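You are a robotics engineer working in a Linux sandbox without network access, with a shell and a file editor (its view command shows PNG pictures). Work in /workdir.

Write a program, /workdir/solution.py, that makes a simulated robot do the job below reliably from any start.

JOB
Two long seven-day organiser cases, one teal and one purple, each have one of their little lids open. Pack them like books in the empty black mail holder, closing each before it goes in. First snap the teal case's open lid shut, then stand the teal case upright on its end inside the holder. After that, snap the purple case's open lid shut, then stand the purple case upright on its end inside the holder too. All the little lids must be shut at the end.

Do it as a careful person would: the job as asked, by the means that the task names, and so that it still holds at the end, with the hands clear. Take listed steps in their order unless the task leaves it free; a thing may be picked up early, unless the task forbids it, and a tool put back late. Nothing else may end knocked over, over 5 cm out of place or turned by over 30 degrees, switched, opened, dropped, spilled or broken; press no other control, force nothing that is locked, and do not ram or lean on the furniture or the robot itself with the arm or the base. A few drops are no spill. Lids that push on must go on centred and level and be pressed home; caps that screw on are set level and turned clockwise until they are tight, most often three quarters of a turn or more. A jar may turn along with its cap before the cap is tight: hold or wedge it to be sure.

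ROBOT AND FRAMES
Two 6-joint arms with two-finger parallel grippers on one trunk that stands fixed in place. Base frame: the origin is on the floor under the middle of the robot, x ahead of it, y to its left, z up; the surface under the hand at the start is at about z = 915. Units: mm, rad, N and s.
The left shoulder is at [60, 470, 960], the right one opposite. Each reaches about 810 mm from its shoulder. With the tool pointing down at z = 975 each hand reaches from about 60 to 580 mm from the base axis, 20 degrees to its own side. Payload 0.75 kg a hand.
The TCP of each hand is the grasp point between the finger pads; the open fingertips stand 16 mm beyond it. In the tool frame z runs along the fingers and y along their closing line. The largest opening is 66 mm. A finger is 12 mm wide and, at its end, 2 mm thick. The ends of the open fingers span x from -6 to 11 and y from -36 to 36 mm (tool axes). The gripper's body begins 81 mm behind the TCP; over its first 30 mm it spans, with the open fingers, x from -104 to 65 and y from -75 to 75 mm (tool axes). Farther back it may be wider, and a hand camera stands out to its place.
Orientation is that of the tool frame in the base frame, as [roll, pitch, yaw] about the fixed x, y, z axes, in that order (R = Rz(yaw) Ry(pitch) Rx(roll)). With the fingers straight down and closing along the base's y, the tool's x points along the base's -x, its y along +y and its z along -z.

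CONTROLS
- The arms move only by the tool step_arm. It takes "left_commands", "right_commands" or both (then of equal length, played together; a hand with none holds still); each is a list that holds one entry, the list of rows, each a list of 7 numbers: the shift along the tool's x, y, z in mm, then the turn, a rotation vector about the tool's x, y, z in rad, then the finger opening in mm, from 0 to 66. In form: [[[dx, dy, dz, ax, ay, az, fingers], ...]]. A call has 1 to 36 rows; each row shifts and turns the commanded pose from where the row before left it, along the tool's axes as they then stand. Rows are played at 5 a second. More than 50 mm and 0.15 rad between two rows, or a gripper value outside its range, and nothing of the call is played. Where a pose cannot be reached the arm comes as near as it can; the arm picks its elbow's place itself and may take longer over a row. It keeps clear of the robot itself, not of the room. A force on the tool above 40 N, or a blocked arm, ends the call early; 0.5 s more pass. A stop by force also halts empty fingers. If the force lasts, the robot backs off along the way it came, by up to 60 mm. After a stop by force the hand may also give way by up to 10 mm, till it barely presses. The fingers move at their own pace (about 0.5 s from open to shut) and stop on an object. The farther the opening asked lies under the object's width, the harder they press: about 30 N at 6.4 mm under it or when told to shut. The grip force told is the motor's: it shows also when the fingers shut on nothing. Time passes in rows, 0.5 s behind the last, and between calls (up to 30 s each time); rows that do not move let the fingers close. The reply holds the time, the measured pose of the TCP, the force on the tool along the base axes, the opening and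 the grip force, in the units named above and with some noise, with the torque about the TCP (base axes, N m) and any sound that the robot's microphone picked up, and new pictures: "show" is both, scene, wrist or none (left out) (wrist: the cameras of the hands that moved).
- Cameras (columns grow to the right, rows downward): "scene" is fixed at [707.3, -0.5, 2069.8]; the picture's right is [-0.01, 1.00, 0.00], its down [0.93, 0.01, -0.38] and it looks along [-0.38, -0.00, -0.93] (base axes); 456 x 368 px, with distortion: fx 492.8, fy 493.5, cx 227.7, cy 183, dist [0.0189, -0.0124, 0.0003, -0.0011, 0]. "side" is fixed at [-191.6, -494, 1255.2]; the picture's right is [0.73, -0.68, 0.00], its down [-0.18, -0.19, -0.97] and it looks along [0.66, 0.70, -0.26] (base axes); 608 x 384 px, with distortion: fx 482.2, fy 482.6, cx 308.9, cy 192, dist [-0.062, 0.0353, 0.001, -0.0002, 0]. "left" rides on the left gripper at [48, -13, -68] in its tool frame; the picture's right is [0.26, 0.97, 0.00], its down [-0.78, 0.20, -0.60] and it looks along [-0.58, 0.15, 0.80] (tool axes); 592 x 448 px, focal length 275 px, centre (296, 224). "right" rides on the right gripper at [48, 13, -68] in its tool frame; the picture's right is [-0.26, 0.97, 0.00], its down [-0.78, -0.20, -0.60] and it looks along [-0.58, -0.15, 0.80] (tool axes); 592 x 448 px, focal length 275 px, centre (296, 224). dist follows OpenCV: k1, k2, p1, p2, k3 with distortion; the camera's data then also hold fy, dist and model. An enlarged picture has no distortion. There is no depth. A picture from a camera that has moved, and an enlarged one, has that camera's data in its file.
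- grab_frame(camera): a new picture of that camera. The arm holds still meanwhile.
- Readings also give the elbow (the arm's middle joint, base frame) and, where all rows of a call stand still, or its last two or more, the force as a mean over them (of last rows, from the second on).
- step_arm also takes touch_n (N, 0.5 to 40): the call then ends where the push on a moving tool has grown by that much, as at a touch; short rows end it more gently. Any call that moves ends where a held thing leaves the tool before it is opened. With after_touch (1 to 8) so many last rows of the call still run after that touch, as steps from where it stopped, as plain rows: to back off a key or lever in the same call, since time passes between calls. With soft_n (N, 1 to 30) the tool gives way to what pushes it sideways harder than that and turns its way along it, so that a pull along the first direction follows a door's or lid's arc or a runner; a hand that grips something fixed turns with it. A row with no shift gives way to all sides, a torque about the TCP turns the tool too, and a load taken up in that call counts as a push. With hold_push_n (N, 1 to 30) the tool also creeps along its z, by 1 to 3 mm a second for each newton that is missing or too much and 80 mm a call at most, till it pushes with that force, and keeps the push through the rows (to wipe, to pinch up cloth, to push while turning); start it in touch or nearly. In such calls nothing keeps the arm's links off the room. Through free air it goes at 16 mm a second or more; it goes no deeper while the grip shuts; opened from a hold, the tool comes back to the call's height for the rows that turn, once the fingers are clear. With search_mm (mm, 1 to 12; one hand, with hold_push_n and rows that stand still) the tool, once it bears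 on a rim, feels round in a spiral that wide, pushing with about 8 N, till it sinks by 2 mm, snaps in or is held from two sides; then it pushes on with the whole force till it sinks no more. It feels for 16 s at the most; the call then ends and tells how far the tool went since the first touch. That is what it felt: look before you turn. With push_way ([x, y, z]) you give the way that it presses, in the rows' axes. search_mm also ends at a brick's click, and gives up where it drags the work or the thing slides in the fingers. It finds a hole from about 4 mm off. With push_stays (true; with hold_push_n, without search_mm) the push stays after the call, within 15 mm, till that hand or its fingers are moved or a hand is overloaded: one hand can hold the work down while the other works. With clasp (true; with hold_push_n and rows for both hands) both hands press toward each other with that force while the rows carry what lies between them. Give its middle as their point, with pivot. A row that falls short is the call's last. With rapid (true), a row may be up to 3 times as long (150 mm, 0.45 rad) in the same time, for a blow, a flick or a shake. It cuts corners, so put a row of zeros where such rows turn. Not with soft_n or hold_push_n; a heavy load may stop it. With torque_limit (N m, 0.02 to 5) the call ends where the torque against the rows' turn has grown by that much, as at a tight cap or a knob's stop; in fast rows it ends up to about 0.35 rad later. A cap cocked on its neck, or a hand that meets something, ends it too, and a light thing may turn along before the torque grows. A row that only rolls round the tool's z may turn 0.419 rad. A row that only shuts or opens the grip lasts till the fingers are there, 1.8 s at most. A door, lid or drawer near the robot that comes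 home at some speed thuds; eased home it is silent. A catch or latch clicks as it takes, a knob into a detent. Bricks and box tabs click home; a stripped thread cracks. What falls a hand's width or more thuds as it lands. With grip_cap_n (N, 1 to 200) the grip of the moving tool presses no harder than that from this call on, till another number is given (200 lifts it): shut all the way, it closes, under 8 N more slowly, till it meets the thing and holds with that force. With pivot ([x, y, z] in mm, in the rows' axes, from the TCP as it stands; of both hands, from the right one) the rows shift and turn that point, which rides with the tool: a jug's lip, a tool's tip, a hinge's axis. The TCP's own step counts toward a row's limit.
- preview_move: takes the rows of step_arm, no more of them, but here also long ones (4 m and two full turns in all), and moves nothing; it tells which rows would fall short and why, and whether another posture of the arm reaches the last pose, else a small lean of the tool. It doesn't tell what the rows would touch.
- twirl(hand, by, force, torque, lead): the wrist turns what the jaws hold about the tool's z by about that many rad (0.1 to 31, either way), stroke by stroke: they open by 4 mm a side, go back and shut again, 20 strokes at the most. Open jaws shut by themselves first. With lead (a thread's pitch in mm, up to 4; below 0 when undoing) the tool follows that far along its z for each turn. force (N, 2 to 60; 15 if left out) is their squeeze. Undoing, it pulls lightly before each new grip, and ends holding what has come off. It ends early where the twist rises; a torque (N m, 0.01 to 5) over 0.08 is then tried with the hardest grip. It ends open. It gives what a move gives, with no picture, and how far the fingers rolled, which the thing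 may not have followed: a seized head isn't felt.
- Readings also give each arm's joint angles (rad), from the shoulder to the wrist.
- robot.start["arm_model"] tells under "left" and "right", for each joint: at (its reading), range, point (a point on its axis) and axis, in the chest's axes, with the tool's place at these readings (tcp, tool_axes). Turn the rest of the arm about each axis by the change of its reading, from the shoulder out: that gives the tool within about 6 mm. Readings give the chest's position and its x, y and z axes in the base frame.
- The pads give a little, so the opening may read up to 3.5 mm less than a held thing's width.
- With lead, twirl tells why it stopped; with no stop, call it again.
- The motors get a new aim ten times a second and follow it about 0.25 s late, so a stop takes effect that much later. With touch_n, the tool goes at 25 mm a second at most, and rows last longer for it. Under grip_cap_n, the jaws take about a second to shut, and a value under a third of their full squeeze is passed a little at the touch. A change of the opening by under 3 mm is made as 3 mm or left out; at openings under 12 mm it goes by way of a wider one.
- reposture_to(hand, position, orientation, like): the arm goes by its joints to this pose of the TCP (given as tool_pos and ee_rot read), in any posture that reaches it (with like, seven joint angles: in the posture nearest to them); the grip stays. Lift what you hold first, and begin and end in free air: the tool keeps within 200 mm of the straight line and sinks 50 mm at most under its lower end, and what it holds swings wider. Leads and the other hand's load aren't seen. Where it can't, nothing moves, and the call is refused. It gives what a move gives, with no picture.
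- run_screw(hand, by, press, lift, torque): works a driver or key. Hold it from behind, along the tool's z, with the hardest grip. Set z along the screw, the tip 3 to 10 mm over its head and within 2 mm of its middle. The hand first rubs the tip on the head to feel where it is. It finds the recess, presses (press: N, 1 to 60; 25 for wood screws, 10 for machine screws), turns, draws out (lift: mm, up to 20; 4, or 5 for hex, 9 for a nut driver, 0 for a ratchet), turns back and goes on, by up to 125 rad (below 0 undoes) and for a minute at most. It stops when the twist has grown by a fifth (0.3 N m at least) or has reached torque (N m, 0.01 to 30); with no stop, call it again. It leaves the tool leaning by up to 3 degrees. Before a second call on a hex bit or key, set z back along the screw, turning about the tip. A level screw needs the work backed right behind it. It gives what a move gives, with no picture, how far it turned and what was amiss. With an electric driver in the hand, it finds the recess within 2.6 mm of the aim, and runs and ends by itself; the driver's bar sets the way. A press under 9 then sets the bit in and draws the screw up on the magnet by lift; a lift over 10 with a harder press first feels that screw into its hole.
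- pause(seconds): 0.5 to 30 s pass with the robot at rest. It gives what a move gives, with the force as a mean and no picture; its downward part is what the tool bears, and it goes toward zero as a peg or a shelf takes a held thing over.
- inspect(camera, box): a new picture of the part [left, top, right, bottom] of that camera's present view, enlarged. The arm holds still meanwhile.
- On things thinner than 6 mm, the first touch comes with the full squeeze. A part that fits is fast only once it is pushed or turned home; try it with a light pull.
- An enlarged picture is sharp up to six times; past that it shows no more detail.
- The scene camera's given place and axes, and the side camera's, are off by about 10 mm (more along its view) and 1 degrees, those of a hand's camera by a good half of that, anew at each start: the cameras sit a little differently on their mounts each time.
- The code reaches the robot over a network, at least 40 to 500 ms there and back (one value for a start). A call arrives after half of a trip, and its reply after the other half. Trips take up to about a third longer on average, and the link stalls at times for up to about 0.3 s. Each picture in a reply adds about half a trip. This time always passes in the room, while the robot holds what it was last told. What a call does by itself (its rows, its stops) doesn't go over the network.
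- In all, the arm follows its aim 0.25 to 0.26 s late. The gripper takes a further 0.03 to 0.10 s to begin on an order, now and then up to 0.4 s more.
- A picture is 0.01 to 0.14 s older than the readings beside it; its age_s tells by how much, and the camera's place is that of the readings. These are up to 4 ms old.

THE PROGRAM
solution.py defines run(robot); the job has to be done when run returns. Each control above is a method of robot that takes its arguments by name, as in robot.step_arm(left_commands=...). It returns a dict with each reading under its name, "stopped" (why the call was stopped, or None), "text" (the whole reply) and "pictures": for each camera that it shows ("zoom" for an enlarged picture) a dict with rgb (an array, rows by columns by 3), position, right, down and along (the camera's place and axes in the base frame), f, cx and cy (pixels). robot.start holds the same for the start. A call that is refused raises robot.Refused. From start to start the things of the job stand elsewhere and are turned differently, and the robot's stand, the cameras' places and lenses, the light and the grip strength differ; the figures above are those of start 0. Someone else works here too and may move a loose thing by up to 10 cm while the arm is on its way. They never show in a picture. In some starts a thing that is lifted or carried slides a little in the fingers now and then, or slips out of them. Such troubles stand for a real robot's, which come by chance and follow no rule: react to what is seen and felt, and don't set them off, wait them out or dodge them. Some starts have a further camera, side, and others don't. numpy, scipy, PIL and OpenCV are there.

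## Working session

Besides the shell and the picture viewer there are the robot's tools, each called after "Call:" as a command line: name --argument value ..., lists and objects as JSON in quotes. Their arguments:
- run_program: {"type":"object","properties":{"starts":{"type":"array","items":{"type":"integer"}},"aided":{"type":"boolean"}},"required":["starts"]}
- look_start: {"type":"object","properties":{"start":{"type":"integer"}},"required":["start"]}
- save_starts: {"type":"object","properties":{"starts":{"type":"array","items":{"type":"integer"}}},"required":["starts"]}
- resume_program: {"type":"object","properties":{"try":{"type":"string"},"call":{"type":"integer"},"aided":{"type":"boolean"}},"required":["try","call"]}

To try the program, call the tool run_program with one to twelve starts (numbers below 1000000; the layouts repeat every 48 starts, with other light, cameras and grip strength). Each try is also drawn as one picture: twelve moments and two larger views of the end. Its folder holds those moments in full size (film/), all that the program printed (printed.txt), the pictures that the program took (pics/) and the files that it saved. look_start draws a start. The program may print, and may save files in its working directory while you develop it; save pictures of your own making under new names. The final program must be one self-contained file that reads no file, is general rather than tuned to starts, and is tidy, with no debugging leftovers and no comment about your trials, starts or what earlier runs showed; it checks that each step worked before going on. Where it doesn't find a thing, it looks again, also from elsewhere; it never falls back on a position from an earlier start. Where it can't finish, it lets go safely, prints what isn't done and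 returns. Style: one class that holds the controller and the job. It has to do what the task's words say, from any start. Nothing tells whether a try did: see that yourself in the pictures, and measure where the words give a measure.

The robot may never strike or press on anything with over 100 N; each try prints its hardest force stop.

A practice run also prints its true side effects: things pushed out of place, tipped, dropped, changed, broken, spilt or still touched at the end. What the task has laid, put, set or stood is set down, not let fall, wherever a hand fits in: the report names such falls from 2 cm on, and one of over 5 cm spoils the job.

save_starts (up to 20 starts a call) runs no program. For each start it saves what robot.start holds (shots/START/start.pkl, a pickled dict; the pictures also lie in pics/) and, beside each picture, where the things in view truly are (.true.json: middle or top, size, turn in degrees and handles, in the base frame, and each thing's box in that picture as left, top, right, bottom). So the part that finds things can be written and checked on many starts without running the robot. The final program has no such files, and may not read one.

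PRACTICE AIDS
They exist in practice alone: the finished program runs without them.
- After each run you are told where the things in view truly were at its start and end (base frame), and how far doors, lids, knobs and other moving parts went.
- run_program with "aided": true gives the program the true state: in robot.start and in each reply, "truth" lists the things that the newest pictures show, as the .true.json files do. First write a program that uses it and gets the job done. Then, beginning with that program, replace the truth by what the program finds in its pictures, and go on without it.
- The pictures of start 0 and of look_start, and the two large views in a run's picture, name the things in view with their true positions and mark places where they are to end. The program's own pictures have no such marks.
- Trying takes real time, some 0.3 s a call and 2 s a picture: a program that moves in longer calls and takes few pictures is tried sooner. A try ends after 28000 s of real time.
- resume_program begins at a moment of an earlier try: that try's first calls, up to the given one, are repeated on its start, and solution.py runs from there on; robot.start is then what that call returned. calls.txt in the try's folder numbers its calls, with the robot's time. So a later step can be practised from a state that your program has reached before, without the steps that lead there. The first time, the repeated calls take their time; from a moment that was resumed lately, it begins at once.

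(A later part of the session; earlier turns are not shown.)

```bash
cd /workdir; cat src/vision.py
```

```text
# ---------------------------------------------------------------- pictures

def make_view(picture):
    """A picture, undistorted and white-balanced, with its camera's matrix K and given pose T."""
    K = np.array([[picture["f"], 0, picture["cx"] - 0.5],
                  [0, picture.get("fy", picture["f"]), picture["cy"] - 0.5], [0, 0, 1]])
    rgb = np.ascontiguousarray(picture["rgb"])
    if picture.get("dist") is not None:
        rgb = cv2.undistort(rgb, K, np.array(picture["dist"], float))
    im = cv2.GaussianBlur(rgb.astype(np.float32), (0, 0), 0.7)
    some = im[::3, ::3].reshape(-1, 3)
    grey = some[(some.mean(1) > 70) & (some.max(1) < 250) & (np.ptp(some, axis=1) < 0.3 * some.mean(1))]
    if len(grey) > 100:
        grey = grey[grey.mean(1) >= np.median(grey.mean(1))]
        im /= np.median(grey / grey.mean(1, keepdims=True), 0)
    R = Rotation.from_matrix(np.c_[picture["right"], picture["down"], picture["along"]]).as_matrix()
    return Record(T=pose(R, picture["position"]), K=K, im=im, size=np.array(im.shape[1::-1]))


def likeness(im, name):
    """How surely, from 0 to 1, pixels have the colour of the thing named."""
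    r, g, b = np.moveaxis(im, -1, 0)
    y = (r + g + b) / 3 + 25
    if name == "teal":
        like = ((np.minimum(g, b + 0.05 * y) - r - np.maximum(0, b - g - 0.12 * y)) / y - 0.06) / 0.11
    elif name == "purple":
        like = np.minimum(np.minimum(r + 0.08 * y, b) - g - np.maximum(0, r - b), 4 * (r - g) + 0.1 * y) / y * 10 - 1
    else:
        like = np.log(150 / (np.maximum(np.maximum(r, g), b) + 4)) / 3.2
    return np.clip(like, 0, 1)


def project(view, X):
    return X[..., :2] / np.maximum(X[..., 2:], 1) * view.K.diagonal()[:2] + view.K[:2, 2]


def rays_through(view, u):
    return np.c_[(u - view.K[:2, 2]) / view.K.diagonal()[:2], np.ones(len(u))]


def sample(im, u):
    """An image's values at the places u (sets, points, 2); zero outside it."""
    parts = np.array_split(np.asarray(u, np.float32), len(u) // 30000 + 1)
    return np.concatenate([cv2.remap(im, part, None, cv2.INTER_LINEAR) for part in parts])


def cast(boxes, origin, rays):
    """For each ray, the first box that it hits (or -1), how far along the ray, and on which axis' face."""
    which, far, axis = np.full(len(rays), -1), np.full(len(rays), np.inf), np.zeros(len(rays), int)
    for i, (T, half) in enumerate(boxes):
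        o, d = (origin - T[:3, 3]) @ T[:3, :3], rays @ T[:3, :3]
        d[np.abs(d) < 1e-9] = 1e-9
        entries = (-np.sign(d) * half - o) / d
        entry = entries.max(1)
        hit = (entry < ((np.sign(d) * half - o) / d).min(1)) & (entry > 0) & (entry < far)
        which[hit], far[hit], axis[hit] = i, entry[hit], entries[hit].argmax(1)
    return which, far, axis


def depth_map(view, eye, centres, radii, boxes):
    """For a camera at 'eye', how near the given balls and boxes are at each pixel, or close beside it."""
    w, h = view.size // 4
    X, depth = apply(inv(eye), centres), np.full((h, w), 1e4, np.float32)
    for i in np.argsort(-X[:, 2]):
        if X[i, 2] > radii[i] + 12:
            u = np.clip(project(view, X[i]) / 4, -1e4, 1e4).round().astype(int).tolist()
            cv2.circle(depth, u, int(radii[i] * view.K[0, 0] / X[i, 2] / 4 + 0.7), X[i, 2], -1)
    rays = rays_through(view, np.c_[tuple(grid(np.arange(h), np.arange(w))[::-1])] * 4 + 1.5)
    depth = np.minimum(depth, cast(moved(inv(eye), boxes), np.zeros(3), rays)[1].reshape(h, w).astype(np.float32))
    return cv2.resize(cv2.erode(depth, np.ones((3, 3))), view.size.tolist(), interpolation=cv2.INTER_NEAREST)


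# ---------------------------------------------------------------- matching a thing's shape to a picture
# A sight is one thing in one picture: its name and open lids, the view, the depth of what may hide it,
# and the chains of frames that lead to the camera (eye) and to the thing. M is its pose before the camera.

def edge_points(boxes, step):
    """Points along the boxes' edges, with the edges' directions and the ways that point out of the box."""
    found = []
    for (T, half), k, s, t in product(boxes, range(3), (-1, 1), (-1, 1)):
        if half[k] >= 2:
            n = max(1, int(2 * half[k] / step))
            out = np.roll([0, s, t], k)
            X = out * half + np.outer((2 * np.arange(n) + 1) / n - 1, np.eye(3)[k] * half)
            found.append(np.c_[apply(T, X), np.tile(np.r_[T[:3, k], T[:3, :3] @ out], (n, 1))])
    return np.split(np.vstack(found), 3, 1)


def mouth_points(step):
    """Like edge_points, round the holder's mouth."""
    x, y = HOLDER_END - WALL, HOLDER_SIDE - WALL
    P, D, out = edge_points([box((-x, -y, RIM), (x, y, RIM))], step)
    return P[out[:, 2] > 0], D[out[:, 2] > 0], out[out[:, 2] > 0] * (1, 1, 0)


def finger_points(opening):
    """Like edge_points, along the fingers' outline as their own camera sees it."""
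    lines = [((18.2, 20.7, -30), (8.3, 0.2, 18), (0, 1, 0.3), np.linspace(0.25, 0.96, 20)),
             ((8.3, -0.2, 18), (-1.7, -0.3, 17.8), (0, -1, 1), np.linspace(0.25, 0.8, 6)),
             ((-1.7, -0.3, 17.8), (-17.8, 3.9, -30), (-1, -1, 0), np.linspace(0.04, 0.9, 20))]
    found = []
    for s, (a, b, out, shares) in product((-1, 1), lines if opening > 20 else lines[:1]):
        way = np.subtract(b, a)
        found += [np.array([a + t * way + (0, opening / 2, 0), way / np.linalg.norm(way), out]) * (1, s, 1)
                  for t in shares]
    return np.swapaxes(found, 0, 1)


def rough_fit(sight, M):
    """How well poses M fill a thing's outline with its colour and leave the surroundings free of it."""
    if sight.name == "holder":
        P, _, out = map(np.vstack, zip(edge_points(holder_solid(), 60), mouth_points(18)))
        margin, gain, least = 7, 4, 0.3
    else:
        P, _, out = edge_points([box((-CASE_END, -26, 0), (CASE_END, 22, 28))], 22)
        margin, gain, least = 7, 0.7, 0.45
    like, scores = likeness(sight.view.im, sight.name), []
    for part in np.array_split(M, len(M) // 5000 + 1):
        X = apply(part, P - margin * out)
        u = project(sight.view, X)
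        inner, outer = sample(like, u), sample(like, project(sight.view, apply(part, P + margin * out)))
        score = np.clip(gain * (inner - outer), -1, 1) + 0.3 * inner + np.minimum(inner / least - 1, 0)
        scores.append((score * (sample(sight.depth, u) > np.maximum(X[..., 2], 1))).mean(1))
    return np.concatenate(scores)


def finger_contrast(sight, M):
    """How well the fingers' outline, at poses M, follows steps of brightness in a picture."""
    (P, _, out), Y = finger_points(sight.opening), np.log(sight.view.im.max(2) + 10)
    inner, outer = (sample(Y, project(sight.view, apply(M, P + s * out))) for s in (-0.6, 0.6))
    return np.minimum(np.maximum((outer - inner) / 0.5, (inner - outer) / 0.8), 1).mean(1)


def seen_edges(sight, M, boxes, P, D):
    """Of edge points P with directions D, those in sight: indices, pixels, normals, what lies on each side."""
    view, X, eye = sight.view, apply(M, P), inv(M)[:3, 3]
    u = project(view, X)
    along = project(view, X + D @ M[:3, :3].T) - u
    length = np.linalg.norm(along, axis=1)
    ok = (X[:, 2] > 15) & (u > 6).all(1) & (u < view.size - 7).all(1) & (length * X[:, 2] > 0.2 * view.K[0, 0])
    i = np.flatnonzero(ok & (sample(sight.depth, u[None])[0] > X[:, 2]))
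    i = i[cast(boxes, eye, P[i] - eye)[1] > 1 - 1 / X[i, 2]]
    n = along[i] / length[i, None] @ [[0, 1], [-1, 0]]
    return i, u[i], n, [cast(boxes, eye, rays_through(view, u[i] + s * n) @ M[:3, :3]) for s in (-1.5, 1.5)]


def profiles(view, u, n, reach):
    """The picture along the normals n through the pixels u."""
    steps, along = np.arange(-reach - 5, reach + 6)[:, None], n @ [[0, 1], [-1, 0]]
    places = [np.clip((u + k * along)[:, None] + steps * n[:, None], 0, view.size - 1) for k in (-1.5, 0, 1.5)]
    return sum(sample(view.im, place) for place in places) / 3


def ahead(A, *steps):
    """The mean of profiles A so many pixels farther along."""
    return sum(np.roll(A, -k, axis=1) for k in steps) / len(steps)


def best_steps(P, u, n, score, fine, least):
    """The match of edge points P: in each profile the best scoring place, refined on the peak of 'fine'."""
    reach, row = score.shape[1] // 2 - 5, np.arange(len(score))
    steps = np.arange(-reach - 5, reach + 6)
    k = (score * np.exp(-0.6 * (steps / reach) ** 2) * (np.abs(steps) <= reach)).argmax(1)
    value, k = score[row, k], np.clip(k, 2, len(steps) - 3)
    k += np.argmax([fine[row, k + j] for j in (-1, 0, 1)], 0) - 1
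    a, b, c = (fine[row, k + j] for j in (-1, 0, 1))
    offset = steps[k] + np.clip(0.5 * (a - c) / np.minimum(a - 2 * b + c, -1e-6), -0.5, 0.5)
    return Record(P=P, n=n, u=u + offset[:, None] * n, weight=np.clip(2 * value, 0, 1) * (value > least))


def match_case(sight, M, reach):
    """A case's outline and, once it is nearly in place, the lids' borders and the seams between them."""
    boxes, scale = case_boxes(sight.lids), sight.view.K[0, 0] / max(60, np.linalg.norm(M[:3, 3]))
    P, D, _ = edge_points(boxes, np.clip(6 / scale, 2.5, 6))
    seams = [(LID_PITCH * (i - 2.5), y, 27.8) for i in range(LIDS - 1) if not {i, i + 1} & set(sight.lids)
             for y in np.linspace(-27, 19, 12)]
    is_seam = np.r_[np.zeros(len(P), bool), np.ones(len(seams), bool)]
    P, D = np.vstack([P] + seams), np.vstack([D] + [(0, 1, 0)] * len(seams))
    i, u, n, (A, B) = seen_edges(sight, M, boxes, P, D)
    a, b = (np.where(which < 0, 0, 1 + which % 2) for which, _, _ in (A, B))    # nothing, body or tab, lid
    n[a < b] *= -1
    in_seam = (np.abs(P[i, 0] % LID_PITCH - 17) < 1.5) & (np.abs(P[i, 0]) < 110) & (P[i, 2] < 29) & (D[i, 1] > 0.9)
    outline = ~in_seam & (a * b == 0) & (a + b > 0)
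    border = ~in_seam & (a * b == 2) & (np.where(a < b, B[2], A[2]) == 2)
    keep = outline | (reach <= 8) & (is_seam[i] | border)
    if keep.sum() < 8:
        return None
    i, u, n, outline = i[keep], u[keep], n[keep], outline[keep, None]
    I, seam = profiles(sight.view, u, n, reach), is_seam[i, None]
    C, Y = likeness(I, sight.name), np.log(I.mean(2) + 15)
    slope = np.linalg.norm(ahead(I, 1) - ahead(I, -1), axis=2)
    inner, outer, w = ahead(C, -2, -3), ahead(C, 2, 3), int(np.clip(round(1.3 * scale + 0.5), 2, 4))
    edge = np.maximum(inner - outer, 0) * np.minimum(1, 0.4 + slope / 60) * (1 + slope / 400)
    fall = 2 * np.maximum(ahead(Y, -1) - ahead(Y, 1), 0) * inner * outer
    dip = 3 * np.maximum(np.minimum(ahead(Y, w), ahead(Y, -w)) - Y, 0) * ahead(C, w) * ahead(C, -w)
    score = np.where(outline, edge, np.where(seam, dip, fall))
    return best_steps(P[i], u, n, score, np.where(seam, -Y, slope), 0.2)


def match_dark(sight, M, reach):
    """The outline of the black fingers, or that of the black holder and of its mouth, which is darker still."""
    if sight.name in LENSES:
        boxes, (P, D, out) = [], finger_points(sight.opening)
        count, reach = len(P), min(reach, 4)
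    else:
        boxes, step = holder_solid(), np.clip(6 * np.linalg.norm(M[:3, 3]) / sight.view.K[0, 0], 3, 8)
        P, D, out = map(np.vstack, zip(mouth_points(step), edge_points(boxes, step)))
        count = len(mouth_points(step)[0])
    i, u, n, (A, B) = seen_edges(sight, M, boxes, P, D)
    outward = ((project(sight.view, apply(M, P[i] + out[i])) - u) * n).sum(1) > 0
    n[np.where(i < count, ~outward, A[0] < 0)] *= -1
    keep = (i < count) != ((A[0] < 0) != (B[0] < 0))
    if keep.sum() < 8:
        return None
    G = profiles(sight.view, u[keep], n[keep], reach).max(2)
    Y, dark = np.log(G + 10), np.clip((120 - np.minimum(ahead(G, -2), ahead(G, -3))) / 40, 0, 1)
    rise = np.maximum(ahead(Y, 1, 2) - ahead(Y, -1, -2), 0) * dark
    return best_steps(P[i][keep], u[keep], n[keep], rise, ahead(G, 1) - ahead(G, -1), 0.18)


def match(sight, M, reach):
    return (match_case if sight.name in COLOURS else match_dark)(sight, M, reach)


def misses(view, M, found):
    """How many pixels the edges found lie beside those of the thing at M."""
    return ((found.u - project(view, apply(M, found.P))) * found.n).sum(1)


def agreement(sight, M):
    """How many edge points of a thing at M are seen in their place, and how many were looked for."""
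    found = match(sight, M, 4)
    if found is None:
        return np.zeros(2)
    return np.array([((np.abs(misses(sight.view, M, found)) < 1.6) & (found.weight > 0)).sum(), len(found.P)])


# ---------------------------------------------------------------- the belief about where everything is
# It holds the poses of the fixed cameras, of each real hand against its reading, of each hand's lens
# and of the things, and each arm's true joint angles less their readings, with the covariance of all errors.

LENSES = ("left lens", "right lens")
FRAMES = ("scene", "side", "left", "right", "holder") + LENSES + COLOURS
OFFSETS = ("left joints", "right joints")
BLOCK = {name: slice(6 * i, 6 * i + 6) for i, name in enumerate(FRAMES + OFFSETS)}
LEVEL = np.array([1, 1, 0.03, 0.01, 0.01, 0.4])      # the doubt about a thing that lies on the counter
ANYHOW = np.array([1, 1, 0.7, 0.7, 0.7, 0.7])       # and about one that may have turned any way


def loosen(belief, name, spread):
    """Add to the doubt about a frame's shifts (mm) and turns (degrees) along its parent's axes."""
    belief.cov[BLOCK[name], BLOCK[name]] += np.diag((np.asarray(spread) * np.repeat([1, DEG], 3)) ** 2)


def assume(belief, name, T, spread):
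    belief.pose[name] = T
    belief.cov[BLOCK[name]] = belief.cov[:, BLOCK[name]] = 0
    loosen(belief, name, spread)


def blank_belief():
    return Record(pose=dict.fromkeys(FRAMES, np.eye(4)), offsets=dict.fromkeys(OFFSETS, np.zeros(6)),
                  cov=np.diag(np.repeat([1, (1.3 * DEG) ** 2], (6 * len(FRAMES), 6 * len(OFFSETS)))))


def copy_of(belief):
    return Record(pose=dict(belief.pose), offsets=dict(belief.offsets), cov=belief.cov.copy())


def carry_over(belief, side, change):
    """Let a hand's error follow its joints' offsets to a posture in which the tool's jacobian differs by 'change'."""
    F = np.eye(len(belief.cov))
    F[BLOCK[side], BLOCK[side + " joints"]] = change
    belief.pose[side] = nudge(belief.pose[side], change @ belief.offsets[side + " joints"])
    belief.cov = F @ belief.cov @ F.T


def chained(belief, chain):
    """The pose at the end of a chain of given poses and named frames."""
    T = np.eye(4)
    for link in chain:
        T = T @ (belief.pose[link] if isinstance(link, str) else link)
    return T


def relation(belief, sight):
    """A thing's pose before the camera, and how that follows the errors of the frames."""
    to_camera = inv(chained(belief, sight.eye))
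    M, J = to_camera @ chained(belief, sight.thing), np.zeros((6, len(belief.cov)))
    for chain, sign in ((sight.thing, 1), (sight.eye, -1)):
        for k, link in enumerate(chain):
            if isinstance(link, str):
                parent = to_camera @ chained(belief, chain[:k])
                R, lever = parent[:3, :3], M[:3, 3] - (parent @ belief.pose[link])[:3, 3]
                J[:, BLOCK[link]] += sign * np.block([[R, np.cross(R.T, lever).T], [0 * R, R]])
    return M, J


def rough_pose(belief, sight):
    """The pose before the camera, among those that the belief allows, that fits the picture best."""
    M, J = relation(belief, sight)
    root, best = np.linalg.cholesky(J @ belief.cov @ J.T + 1e-9 * np.eye(6)), np.zeros(6)
    for scale in (1.3, 0.6, 0.3, 0.15):
        draws = best + scale * np.vstack([np.zeros(6), np.random.default_rng(int(100 * scale)).normal(size=(500, 6))])
        best = draws[(rough_fit(sight, nudge(M, draws @ root.T)) - 0.002 * (draws ** 2).sum(1)).argmax()]
    return nudge(M, root @ best)


def adjusted(belief, sights):
    """The belief that fits both the old one and the sights."""
    new, prior, offset = copy_of(belief), np.linalg.inv(belief.cov), np.zeros(len(belief.cov))
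    rough = [sight for sight in sights if sight.name in COLOURS]
    for reach in [None] * bool(rough) + [14, 8, 5, 3]:
        if reach is None:
            matches = [(sight, match(sight, rough_pose(new, sight), 14)) for sight in rough]
        else:
            matches = [(sight, match(sight, relation(new, sight)[0], reach)) for sight in sights]
        for width in (40, 15, 6, 3) if reach is None else np.maximum(reach / np.array([2, 3, 4]), 0.9):
            A, b = prior.copy(), -prior @ offset
            for sight, found in matches:
                if found is not None:
                    M, J = relation(new, sight)
                    X, r = apply(M, found.P), misses(sight.view, M, found)
                    g = found.n * sight.view.K.diagonal()[:2] / X[:, 2:]
                    g = np.c_[g, -(g * X[:, :2]).sum(1) / X[:, 2]]
                    J = np.c_[g, np.cross(X - M[:3, 3], g)] @ J
                    weight = found.weight / (1 + (r / width) ** 2) ** 2 / (2 * min(width, 2)) ** 2
                    A, b = A + J.T @ (J * weight[:, None]), b + J.T @ (r * weight)
            offset = offset + np.linalg.solve(A, b)
            new.pose = {name: nudge(belief.pose[name], offset[BLOCK[name]]) for name in FRAMES}
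    new.offsets = {name: belief.offsets[name] + offset[BLOCK[name]] for name in OFFSETS}
    new.cov = np.linalg.inv(A)
    return new


def poses_on_counter(belief, sights, rests, around, reach):
    """Poses on the counter, in any of the ways to rest, at the spots where the sights show a thing's colour."""
    steps = np.arange(-reach, reach + 1, 14)
    x, y = grid(around[0] + steps, around[1] + steps)
    spots, likes = np.c_[x, y, 0 * x + COUNTER_Z], np.zeros(len(x))
    for sight in sights:
        X = apply(inv(chained(belief, sight.eye)), spots + (0, 0, RIM if sight.name == "holder" else 20))
        like, u = cv2.dilate(likeness(sight.view.im, sight.name), np.ones((9, 9))), project(sight.view, X)[None]
        likes += np.where(sample(sight.depth, u) > X[:, 2], sample(like, u), 0.5)[0] / len(sights)
    spots = spots[np.argsort(-likes)[:np.clip((likes > 0.45).sum(), 20, 900 / np.sqrt(len(rests))).astype(int)]]
    spot, yaw, rest = grid(np.arange(len(spots)), np.arange(0, 360, 10) * DEG, np.arange(len(rests)))
    return pose(turn(2, yaw), spots[spot]) @ np.array(rests)[rest]


def propped_rests():
    """The ways in which a case can lie with one end on something."""
    T = (pose(turn(1, np.array([-28, -17, -8, 8, 17, 28]) * DEG))[:, None] @ RESTS).reshape(-1, 4, 4)
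    return shift(z=-COUNTER_Z - height_of(T)) @ T


def poses_in_holder():
    """Poses, in the holder's frame, in which a case may stand or lean in it."""
    x, y, across, along, facing, end = np.random.default_rng(0).uniform(-1, 1, (6, 60000))
    R = turn(1, 55 * DEG * along ** 3) @ turn(0, 18 * DEG * across ** 3) @ turn(2, np.pi * facing)
    K = pose(R @ turn(1, np.sign(end) * np.pi / 2), np.c_[90 * x, 25 * y, 0 * x] + CASE_END * R[:, :, 2]) @ shift(z=-13)
    K = shift(z=FLOOR - COUNTER_Z - height_of(K)) @ K
    return K[gaps(apply(K, CASE_POINTS), 0, holder_walls(np.eye(4), 60)) > -4]


def poses_in_hand(slip):
    """Poses to which a case may have slid in the fingers from 'slip'."""
    rng = np.random.default_rng(0)
    spread = np.array([20, 2, 20, 8 * DEG, 35 * DEG, 8 * DEG]) * rng.uniform(0.1, 1.3, (8000, 1))
    return nudge(slip, spread * rng.normal(size=spread.shape))


def lens_poses(given, sights):
    """The few distinct poses of a hand's lens, near the given one, that fit its sights of the fingers best."""
    rng = np.random.default_rng(0)
    T = shift(*rng.normal(0, 5.5, (3, 8000))) @ given
    scores = sum(finger_contrast(sight, inv(T)) for sight in sights)
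    for _ in range(4):
        near = shift(*rng.normal(0, 1, (3, 300))) @ T[scores.argmax()]
        scores[np.linalg.norm(T[:, :3, 3] - near[:, :3, 3].mean(0), axis=1) < 4] = -np.inf
        yield near[sum(finger_contrast(sight, inv(near)) for sight in sights).argmax()]


def fit_at(belief, sights, T):
    """The rough fit of a thing to its sights for each of the poses T of its frame."""
    trial = Record(pose={**belief.pose, sights[0].name: T})
    return sum(rough_fit(sight, inv(chained(belief, sight.eye)) @ chained(trial, sight.thing)) for sight in sights)


def best_fits(belief, sights, T, count, free=LEVEL):
    """The distinct poses, near those given and changed only in the 'free' ways, that fit the sights best."""
    draws = np.random.default_rng(0).normal(size=(300, 6)) * free * np.repeat([1, DEG], 3)
    scores, places = fit_at(belief, sights, T), []
    for _ in range(count):
        best = T[scores.argmax()]
        alike = np.einsum("nij,ij->n", T[:, :3, :3], best[:3, :3]) > 2.7
        scores[alike & (np.linalg.norm(T[:, :3, 3] - best[:3, 3], axis=1) < 45)] = -np.inf
        for scale in (7, 3):
            near = nudge(best, scale * draws)
            best = near[fit_at(belief, sights, near).argmax()]
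        places.append(best)
    return np.array(places)[np.argsort(-fit_at(belief, sights, np.array(places)))]


def edge_counts(belief, sights):
    return sum(agreement(sight, relation(belief, sight)[0]) for sight in sights)


def support(belief, sights):
    """The edge points seen in their place, less those that are missing."""
    seen, sought = edge_counts(belief, sights)
    return 2 * seen - sought


def share_seen(belief, sights):
    seen, sought = edge_counts(belief, sights)
    return (seen + 2) / (sought + 4)


def with_lids(sights, lids):
    return [Record(**{**vars(sight), "lids": lids}) for sight in sights]


def read_lids(belief, sights, angles=(70,)):
    """The open lids of a case, with their angles, as they fit the sights best."""
    lids, score = {}, support(belief, with_lids(sights, {}))
    while True:
        options = [{**lids, i: angle * DEG} for i in range(LIDS) if i not in lids for angle in angles]
        scores = [support(belief, with_lids(sights, option)) for option in options]
        if max(scores, default=-np.inf) < score + 20:
            return lids
        lids, score = options[int(np.argmax(scores))], max(scores)


def identify(belief, sights, places, spread):
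    """Of the places where a thing may be, the one best borne out, with the belief and the open lids there."""
    name, results = sights[0].name, []
    for T in places:
        guess = copy_of(belief)
        assume(guess, name, T, spread)
        fitted = adjusted(guess, with_lids(sights, {}))
        lids = read_lids(fitted, sights) if name in COLOURS else {}
        seen = with_lids(sights, lids)
        results.append(Record(score=support(fitted, seen), share=share_seen(fitted, seen), belief=fitted, lids=lids))
    return max(results, key=lambda result: result.score)
```

```bash
cd /workdir; cat src/planning.py
```

```text
# ---------------------------------------------------------------- planning
# A plan's risk adds up how near it comes to obstacles and to the ends of the joints' ranges.

def risk_of(clearance):
    return np.exp(np.minimum((10 - clearance) / 5, 20))


def safest(plans):
    return min(plans, key=lambda plan: plan.risk)


def joints_for(arm, T):
    """Joint angles that bring the real hand to poses T; arm.skew leads from the read pose to the real one."""
    return inverse(arm.side, T @ inv(arm.skew))


def path_risk(arm, T, opening, world):
    """Risk of short tool paths T (paths, poses, 4, 4)."""
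    q = joints_for(arm, T)
    room = leeway(q).min(1)
    room[~(np.abs(np.diff(q, axis=1)).max((1, 2), initial=0) < 1.2)] = -1
    ok = np.flatnonzero(room > 0.03)
    risk = np.full(len(T), np.inf)
    fingers, palm = finger_balls(opening), palm_balls(arm.side)
    tips = np.interp(fingers[:, 2], (-10, 16), (2, 12))      # the tips are meant to come near the counter
    for part in np.array_split(ok, len(ok) // 300 + 1):
        corners = forward(arm.side, q[part])[1]
        links, radii = link_balls(corners)
        F, P = apply(T[part], fingers[:, :3]), apply(T[part], palm[:, :3])
        solid = world.fixed + world.holder + arm.avoid
        clear = [gaps(F, fingers[:, 3], solid + world.standing), gaps(F, fingers[:, 3] - tips, [world.counter]),
                 gaps(P, palm[:, 3], solid + world.standing + [world.counter]) - 3,
                 gaps(links, radii, solid + world.standing + [world.counter]) - 5,
                 gaps_to_own_arm(P[..., :-3, :], palm[:-3, 3], corners) + 8]
        if world.lying:
            clear += [gaps(F, fingers[:, 3], world.lying) + 8, gaps(P, palm[:, 3], world.lying)]
        risk[part] = sum(risk_of(c.min(1)) for c in clear)
    risk[ok] += np.exp((0.05 - room[ok]) / 0.08) + np.exp((0.09 - room[ok]) / 0.025)
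    for S in world.shunned:
        alike = np.einsum("...ij,ij", T[..., :3, :3], S[:3, :3]) > 2.96
        risk += 2 * (alike & (np.linalg.norm(T[..., :3, 3] - S[:3, 3], axis=-1) < 25)).any(1)
    return risk


# For each face of a case that may be on top: the grasp's place across it, its height, and that of a level hand.
GRIPS = ((-4, 24, 26), (17, 2, 4), (0, -1, -6), (-15, 8, 8))


def grasp_choices(side, face, leans, alongs):
    """Grasps from a face of a case that clear it with the palm, their top ends, and what each adds to the risk.
    A grasp lies 'along' from the middle towards the end (+-1) that is to be on top, and leans towards it."""
    end, roll, lean, along = grid((1, -1), (0, np.pi), np.array(leans) * DEG, alongs)
    across, steep, level = GRIPS[face]
    spot = np.c_[end * along, 0 * end + across, steep + (level - steep) * np.sin(lean) ** 2]
    G = pose(turn(0, face * np.pi / 2)) @ pose(turn(1, end * lean) @ turn(2, roll) @ DOWN, spot) @ shift(-3)
    palm = palm_balls(side)
    risk = risk_of(gaps(apply(G, palm[:, :3]), palm[:, 3], case_solid(np.eye(4))))
    ok = (risk < 1) & ((along > 0) | (end > 0))
    return G[ok], end[ok], (risk + 0.1 * (along / 100) ** 2 + 0.1 * np.sin(lean) ** 2)[ok]


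def pick_path(T):
    """Poses of an approach and a lift for grasps T; a case is lifted higher out of the holder."""
    lift = np.where(T[..., 2, 3] > COUNTER_Z + RIM, RIM + 20, 50)
    return np.stack([T @ shift(z=-55), T, shift(z=lift) @ T], -3)


def standing_pose(end, facing, x, y):
    """A case on its end on the holder's floor, its underside facing the given way, centred on (x, y)."""
    end, facing, x, y = np.broadcast_arrays(end, facing, x, y)
    R = turn(2, facing) @ turn(0, (end < 0) * np.pi) @ turn(1, -np.pi / 2)
    section = CASE_SECTION @ R[..., :2, 1:].swapaxes(-1, -2)
    middle = (section.max(-2) + section.min(-2)) / 2
    return pose(R, np.stack([x - middle[..., 0], y - middle[..., 1], np.full(x.shape, FLOOR + CASE_END)], -1))


def entry_path(K, tilt):
    """A case's poses, in the holder's frame, from above the rim down to the standing poses K. It starts
    tilted along the holder by 'tilt', with its foot kept off the end wall, and straightens as it sinks."""
    rim = RIM - FLOOR
    lift = np.array([rim + 32, rim + 18, rim - 5, rim - 35, rim - 65, 15, 0])
    angle = np.asarray(tilt)[..., None] * np.array([1, 1, 0.85, 0.6, 0.3, 0, 0])
    way = np.sign(tilt)[..., None]
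    section = apply(K, CASE_POINTS[:6])[..., 0]
    middle, half = (section.max(-1) + section.min(-1))[..., None] / 2, np.ptp(section, axis=-1)[..., None] / 2
    lift = lift + half * np.abs(np.sin(angle))
    reach = way * middle + np.maximum(rim - lift, 0) * np.abs(np.tan(angle)) + half / np.cos(angle)
    back = np.maximum(reach - np.maximum(HOLDER_END - WALL - 14, way * middle + half), 0)
    back[..., :2] = back[..., 2:3]
    return (shift(middle - way * back, 0, FLOOR + lift) @ pose(turn(1, angle))
            @ shift(-middle, 0, -FLOOR) @ K[..., None, :, :])


def fit_risk(path, world):
    """Risk that a case on paths (paths, poses, 4, 4) meets the holder's walls or topples a case standing in it."""
    P = apply(path, CASE_POINTS)
    return risk_of(gaps(P, 0, holder_walls(world.H, 15)).min(1) + 2) + risk_of(gaps(P, 0, world.standing).min(1)) ** 1.5


def place_risk(arm, G, path, world):
    """Risk of taking a case, held at G, along paths (paths, poses, 4, 4) into the holder and backing off."""
    T = path @ G[..., None, :, :]
    risk = path_risk(arm, np.concatenate([T, T[:, -1:] @ shift(z=-45)], 1), WIDE_OPEN - 2, world)
    ok = np.isfinite(risk)
    risk[ok] += fit_risk(path[ok], world)
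    return risk


def placings(arm, G, end, slots, world):
    """For each grasp, the least risky way to stand the case at one of the slots: risks and the case's paths."""
    g, facing, slot, y = grid(np.arange(len(G)), np.arange(-180, 180, 10) * DEG, np.arange(len(slots)), (0, -7))
    K = standing_pose(end[g], facing, np.array(list(slots))[slot], y)
    bias = 0.3 * np.cos(facing) ** 2 + np.array(list(slots.values()))[slot]
    ok = leeway(joints_for(arm, world.H @ K @ G[g])) > 0.03
    g, K, bias = g[ok], K[ok], bias[ok]
    last = (world.H @ K)[:, None]
    first = path_risk(arm, last @ G[g][:, None], WIDE_OPEN - 2, world) + fit_risk(last, world) + bias
    keep = [i for k in range(len(G)) for i in sorted(np.flatnonzero((g == k) & (first < 12)), key=first.__getitem__)[:10]]
    i, tilt = grid(np.array(keep, int), np.array([0, -15, 15, -30, 30, -45, 45]) * DEG)
    paths = world.H @ entry_path(K[i], tilt)
    risks = place_risk(arm, G[g[i]], paths, world) + bias[i] + 0.8 * np.abs(tilt)
    risk, path = np.full(len(G), np.inf), np.zeros((len(G),) + paths.shape[1:])
    for j in np.argsort(-risks):
        risk[g[i[j]]], path[g[i[j]]] = risks[j], paths[j]
    return risk, path


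STEEP, ALONGS = (-30, -15, 0, 15, 30, 45), (34, 68, 102)
LEANS = STEEP + (60, 75, 90, 97, 105, 112)
SLOTS = (-62, -35, -5, 25, 58)
DETOUR, TOO_RISKY = 1.0, 60.0


def lying_places(face, world):
    """Poses in which a case can lie on the counter, clear of everything, at most a little over an edge."""
    x, y, yaw = grid(np.arange(-40, 300, 20), np.arange(-290, -30, 15), np.arange(-180, 180, 15) * DEG)
    K = pose(turn(2, yaw), np.stack([x, y, 0 * x], -1)) @ RESTS[face]
    P = apply(K, CASE_POINTS)[..., :2]
    over = np.maximum(np.subtract(COUNTER_FROM, P), P - COUNTER_TO).max((1, 2))
    K = world.room @ K[over < 50]
    return K[gaps(apply(K, CASE_POINTS), 0, world.fixed + world.holder + world.lying) > 25]


def pick_table(arm, places, G, world):
    """The risk of each grasp G (columns) on a case at each of the places (rows)."""
    T = (places[:, None] @ G).reshape(-1, 4, 4)
    return path_risk(arm, pick_path(T), WIDE_OPEN, world).reshape(len(places), len(G))


def plan_relocation(arms, face, starts, goals, goal_risk, world):
    """For a case at each of the starts, the best way to lay it down at one of the goals."""
    plans = [Record(risk=np.inf) for _ in starts]
    for arm in arms:
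        G, _, risk = grasp_choices(arm.side, face, STEEP, (0, *ALONGS))
        take = risk + pick_table(arm, starts, G, world)
        useful = np.argsort(take.min(0))[:40]
        G, take = G[useful], take[:, useful]
        leave = goal_risk[:, None] + pick_table(arm, goals, G, world) + DETOUR
        q = joints_for(arm, goals[:, None] @ G)
        for i, K in enumerate(starts):
            total = take[i] + leave + 0.08 * np.nan_to_num(np.abs(q - joints_for(arm, K @ G)).sum(-1))
            goal, g = np.unravel_index(total.argmin(), total.shape)
            if total[goal, g] < plans[i].risk:
                plans[i] = Record(risk=total[goal, g], arm=arm, grasp=G[g], goal=goals[goal], path=None)
    return plans


def onward_risks(arm, G, risks, limit, places, world):
    """For a case at each of the places, the least risk of taking it into the holder by one of the grasps G."""
    least, useful = np.full(len(places), np.inf), 0
    for j in np.argsort(risks):
        if risks[j] < limit and useful < 8:
            picks = pick_table(arm, places, G[j][None], world)[:, 0]
            least, useful = np.minimum(least, risks[j] + picks), useful + (picks < 3).any()
    return least


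def plan_standing(arms, face, K, slots, world):
    """The next step for the case at K: either a grasp from that face and a path into the holder, or, where
    that is less risky, a grasp and a goal on the counter from which it can be taken better."""
    best, options = Record(risk=np.inf), []
    for arm in arms:
        G, end, risk = grasp_choices(arm.side, face, LEANS, ALONGS)
        placing, paths = placings(arm, G, end, slots, world)
        risk = risk + placing
        total = risk + pick_table(arm, K[None], G, world)[0]
        options.append((arm, G, risk))
        j = total.argmin()
        if total[j] < best.risk:
            best = Record(risk=total[j], arm=arm, grasp=G[j], goal=None, path=paths[j])
    places = lying_places(face, world)
    risk = np.min([onward_risks(*option, min(best.risk - 1.5 * DETOUR, TOO_RISKY), places, world)
                   for option in options], 0)
    top = np.argsort(risk)[:200]
    if not len(top) or best.risk <= risk[top[0]] + DETOUR:
        return best
    best = safest([best] + plan_relocation(arms, face, K[None], places[top], risk[top], world))
    if best.risk <= risk[top[0]] + 4 * DETOUR:
        return best
    stops = places[np.linspace(0, len(places) - 1, 90).astype(int)]
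    onward = np.array([plan.risk for plan in plan_relocation(arms, face, stops, places[top], risk[top], world)])
    return safest([best] + plan_relocation(arms, face, K[None], stops, onward, world))


def slot_costs(arms, K, world):
    """For each slot, the risk that a case standing there leaves for the next one, which lies at K."""
    costs = []
    for x in SLOTS:
        then = Record(**{**vars(world), "lying": [], "standing": [box((x - 29, -26, 0), (x + 29, 26, 242), world.H)]})
        free = {other: 0 for other in SLOTS if abs(other - x) > 55}
        costs.append(min(plan_standing(arms, face_up(K), K, free, then).risk, TOO_RISKY / 2))
    return dict(zip(SLOTS, np.subtract(costs, min(costs))))


def stroke_poses(paths):
    """Poses of the shut hand, in many attitudes, in which its lowest point follows one of the paths."""
    path, back, along, yaw = grid(np.arange(len(paths)), np.arange(-30, 46, 15) * DEG, np.arange(-45, 46, 15) * DEG,
                                  np.arange(0, 360, 30) * DEG)
    R = turn(0, -back) @ turn(1, along) @ turn(2, yaw) @ DOWN
    corners = TIP_CORNERS @ R.swapaxes(-1, -2)
    weights = np.exp(-corners[..., 2:] / 0.7)
    return pose(R[:, None], np.array(paths)[path] - (weights * corners).sum(1)[:, None] / weights.sum(1)[:, None])


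def finger_risk(G, boxes):
    """Risk that the shut fingers brush the boxes on paths G."""
    fingers = finger_balls(0)
    return risk_of(gaps(apply(G, fingers[:, :3]), fingers[:, 3], boxes).min(1) + 8)


def best_stroke(arms, K, G, cost, world):
    """The least risky of the strokes G on a case at K: an arm and its poses in the case's frame."""
    cost = cost + 3 * (1 + G[:, 0, 2, 2])      # a leaning hand yields sideways as it presses
    plans = []
    for arm in arms:
        risk = cost + path_risk(arm, K @ G, 0, world) + path_risk(arm, K @ G[:, :1], WIDE_OPEN, world)
        plans.append(Record(risk=risk.min(), arm=arm, path=G[risk.argmin()]))
    return safest(plans)


def plan_closing(arms, K, lids, world):
    """A stroke that ends on the front of the first open lid; it starts behind the lid if that stands up."""
    i = min(lids)
    if lids[i] > 15 * DEG:
        paths = [[(y, 112), (y, 62), (15, 60), (0, 56), (-8, 48), (-12, 40), (-15, 35)] for y in (30, 42, 54)]
    else:
        paths = [[(-15, 112), (-15, 62), (-15, 35)]]
    G = stroke_poses([[(LID_PITCH * (i - 3), y, z) for y, z in path] for path in paths])
    forwards, others = -G[:, 0, 1, 2], tab_boxes(lids)[:i] + tab_boxes(lids)[i + 1:]
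    G[:, -1, 1, 3] += 8 * forwards      # a hand that points forwards would tip the case sooner
    cost = (4 * np.maximum(-forwards, 0) + 0.2 * G[:, 0, 1, 0] ** 2 + 0.1 * G[:, 0, 0, 0] * np.sign(i - 3)
            + finger_risk(G[:, :2], case_solid(np.eye(4), lids)) + finger_risk(shift(z=-7) @ G[:, -1:], others))
    return best_stroke(arms, K, G, cost, world)


def awkwardness(arms, K, lids, world):
    """The least risk in shutting the open lids of a case at K and in picking it up."""
    picks = []
    for arm in arms:
        G, _, risk = grasp_choices(arm.side, 0, STEEP, (0, *ALONGS))
        picks.append((risk + pick_table(arm, K[None], G, world)[0]).min())
    return min(picks) + (plan_closing(arms, K, lids, world).risk if lids else 0)


def plan_dragging(arms, K, lids, world):
    """A stroke that draws a case along the counter to a less awkward place; None if that isn't worth it."""
    best, limit = None, min(awkwardness(arms, K, lids, world), TOO_RISKY) - 2 * DETOUR
    outline = apply(K, CASE_POINTS * (1, 1, 0) + (0, 0, 14))
    for length, heading in product((30, 45, 60, 80), np.arange(0, 360, 20) * DEG):
        way = length * np.array([np.cos(heading), np.sin(heading), 0])
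        goal, swept = K @ shift(*way), outline + np.linspace(0, 1, 6)[:, None, None] * (K[:3, :3] @ way)
        clear = gaps(swept, 0, world.fixed + world.holder)
        toll = length / 100 + risk_of(gaps(swept[1:], 0, world.lying).min() + 13)     # the other case may be nudged
        if limit < toll + 1 or clear.min() < min(clear[0] - 1, 12):
            continue
        if not on_counter((inv(world.room) @ goal)[:2, 3], (60, 70, 70, 70)):
            continue
        risk = toll + awkwardness(arms, goal, lids, world)
        if risk < limit:
            spots = [np.array([LID_PITCH * (i - 3), -6 * np.sin(heading), 28]) for i in range(1, 6) if i not in lids]
            G = stroke_poses([[spot + (0, 0, 84), spot + (0, 0, 34), spot + (0, 0, 7), spot + way,
                               spot + way + (0, 0, 84)] for spot in spots])
            cost = finger_risk(shift(z=-7) @ G[:, 1:3], tab_boxes(lids)) + (G[:, 2, 0, 3] / 150) ** 2
            plan = best_stroke(arms, K, G, cost, world)
            if risk + plan.risk < limit:
                best, limit = Record(arm=plan.arm, path=plan.path[:3], way=K[:3, :3] @ way), risk + plan.risk
    return best


def plan_overlook(arm, lens, spot, world):
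    """The least risky pose from which a hand's camera has a good view of a spot."""
    x, y, z, pitch, yaw = grid((-80, 0, 80, 160), (-110, -170, -230), (170, 230, 290), np.array([0, 30, 60]) * DEG,
                               np.arange(0, 360, 30) * DEG)
    T = world.room @ pose(turn(2, yaw) @ turn(1, -pitch) @ DOWN, np.c_[x, y, z])
    X = apply(inv(T @ lens), spot)
    risk = path_risk(arm, T[:, None], WIDE_OPEN, world) + 4 * np.arccos(X[:, 2] / np.linalg.norm(X, axis=1)) ** 2
    return Record(risk=risk.min(), arm=arm, pose=T[risk.argmin()])


def clearances(arm, q, load, world):
    """How far postures q keep the arm, and a case held at 'load' in the tool frame, from everything."""
    solid = world.fixed + world.holder + world.standing + world.lying + [world.counter] + arm.avoid
    T, corners = forward(arm.side, q)
    palm = palm_balls(arm.side)[:-3]
    least = np.minimum(gaps(*arm_balls(arm.side, q, arm.opening, arm.skew), solid),
                       gaps_to_own_arm(apply(T, palm[:, :3]), palm[:, 3], corners) + 18)
    if load is not None:
        P = apply(T @ arm.skew @ load, CASE_POINTS)
        least = np.minimum(least, np.minimum(gaps(P, 0, solid), gaps_to_own_arm(P, 0, corners)))
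    return least


JOINT_REACH = np.array([500, 450, 400, 220, 280, 150])     # about how far a joint's turn moves things, per rad


def joint_line(a, b, step):
    n = int(np.linalg.norm((b - a) * JOINT_REACH) / step) + 1
    return a + np.linspace(0, 1, n + 1)[1:, None] * (b - a)


def travel_toll(arm, q, load, world):
    """What it costs to pass through postures q, and their clearances."""
    clear = clearances(arm, q, load, world)
    toll = 1 + np.exp(np.minimum((22 - clear) / 5, 12))
    toll += np.clip(-gaps(*arm_balls(arm.side, q, 0, arm.skew), UNSEEN) / 10, 0, 10)
    if load is not None:      # should the case slip, the counter is to be close under it
        middle = (inv(world.room) @ forward(arm.side, q)[0] @ load)[:, :3, 3]
        inside = np.minimum(middle[:, :2] - COUNTER_FROM, COUNTER_TO - middle[:, :2]).min(1)
        toll += np.clip((50 - inside) / 25, 0, 6) + middle[:, 2] / 200
    return toll, clear


def stopovers(arm, way, rng):
    """Postures that a better way may lead through: behind the ends of this one, above it and all round it."""
    ends = forward(arm.side, way[[0, -1]])[0]
    along = rng.choice(np.vstack([joint_line(a, b, 20) for a, b in zip(way, way[1:])]), 150)
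    scatter = rng.normal(0, (0.3, 0.3, 0.3, 0.5, 0.4, 0.5), along.shape) * rng.random((len(along), 1))
    poses = [[T @ shift(z=-d) for T in ends for d in (25, 60, 110)]]
    poses += [shift(z=np.array([25, 60, 110, 170, 240, 320])) @ T for T in ends]
    for T in [*ends] * 25 + [*forward(arm.side, along)[0]]:
        poses += [[nudge(T, rng.normal((0, 0, 200, 0, 0, 0), (90, 90, 110, 0.3, 0.3, 0.3)) * rng.random())]]
    q = np.vstack([inverse(arm.side, np.vstack(poses)), along + scatter])
    return q[leeway(q) > np.clip(leeway(way[0]), 0, 0.05)]


def any_way(start, goal, is_free, rng):
    """Grow a tree of free moves from each end till the two meet; the postures on the way, or None."""
    low = np.maximum(np.minimum(start, goal) - 1.2, JOINT_MIN + 0.05)
    high = np.minimum(np.maximum(start, goal) + 1.2, JOINT_MAX - 0.05)
    trees = [[[start]], [[goal]]]      # each holds the chains of postures from its root
    for step in range(1200):
        target, tips = rng.uniform(low, high), {}
        for k in (step % 2, 1 - step % 2):
            chain = trees[k][np.linalg.norm(([c[-1] for c in trees[k]] - target) * JOINT_REACH, axis=1).argmin()]
            line = joint_line(chain[-1], target, 12)[:None if tips else 20]
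            free = np.cumprod(is_free(line)).sum()
            if free < min(len(line), 3):
                break
            target = line[-1] if free == len(line) else line[free - 2]
            tips[k] = chain + [target]
            trees[k].append(tips[k])
            if len(tips) == 2 and free == len(line):
                return np.array(tips[0] + tips[1][-2::-1])
    return None


def plan_travel(arm, start, goal, load, world):
    """Postures from start to goal on a short way that keeps clear of everything; None if there is none."""
    rng = np.random.default_rng(len(world.shunned))
    allowed = min(clearances(arm, np.array([start, goal]), load, world).min() - 3, 6)

    def improved(way):
        q = stopovers(arm, way, rng)
        q = np.vstack([way, q[clearances(arm, q, load, world) > 8]])
        length = np.linalg.norm((q[:, None] - q) * JOINT_REACH, axis=-1)
        tolls = travel_toll(arm, q, load, world)[0]
        cost = 30 + length * (tolls[:, None] + tolls) / 2 * np.maximum(length / 400, 1)
        tried = np.eye(len(q), dtype=bool)
        best = list(range(len(way)))
        for step in range(151):      # legs are tried only as they come to lie on the cheapest way
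            legs = [(a, b) for a, b in zip(best, best[1:]) if not tried[a, b]]
            for a, b in legs:
                tolls, clear = travel_toll(arm, joint_line(q[a], q[b], 12), load, world)
                cost[a, b] = cost[b, a] = 30 + length[a, b] * tolls.mean() * (1 if clear.min() > allowed else 1e6)
                tried[a, b] = tried[b, a] = True
            known = cost if step < 150 else np.where(tried, cost, np.inf)
            before, best = dijkstra(known, indices=len(way) - 1, return_predecessors=True)[1], [0]
            while best[-1] != len(way) - 1:
                best.append(before[best[-1]])
            if tried[best[:-1], best[1:]].all():
                return q[best]

    def least_clearance(way):
        return min(clearances(arm, joint_line(a, b, 12), load, world).min() for a, b in zip(way, way[1:]))

    way = improved(np.array([start, goal]))
    if least_clearance(way) <= allowed:
        way = any_way(start, goal, lambda q: clearances(arm, q, load, world) > allowed + 2, rng)
        if way is None:
            return None
        way = improved(way)
    for _ in range(3):
        if len(way) > 3 or least_clearance(way) < allowed + 12:
            way = improved(way)
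    return way


def resting_posture(arm, now, eyes, world):
    """A posture over the robot's own table that is out of the way of the work and of the cameras' view of it."""
    x, y, z, pitch = grid(np.arange(-40, 200, 40), np.arange(130, 340, 40), (1000, 1060, 1120), np.array([0, 30, 60]) * DEG)
    spots = np.c_[x, y * np.sign(SHOULDER[arm.side][1]), z]
    way = spots - SHOULDER[arm.side]
    q = inverse(arm.side, pose(turn(2, np.arctan2(way[:, 1], way[:, 0])) @ turn(1, np.pi - pitch), spots))
    q = q[leeway(q) > 0.15]
    centres, radii = arm_balls(arm.side, q, WIDE_OPEN, arm.skew)
    work = apply(world.room, np.array([(0, 0, 200), (-80, -40, 100), (0, -230, 0), (200, -100, 0), (0, -150, 200)]))
    cost = travel_toll(arm, q, None, world)[0] + 0.1 * np.abs(q - now).sum(1)
    cost += 5 * np.exp(-gaps(centres, radii, [box((-200, -330, 0), (300, 40, 400), world.room)]) / 60)
    for eye, spot in product(eyes, work):
        line = (spot - eye) / np.linalg.norm(spot - eye)
        cost += 0.5 * np.exp(-np.maximum((np.linalg.norm(np.cross(centres - eye, line), axis=-1) - radii).min(1), 0) / 30)
    return q[cost.argmin()]
```

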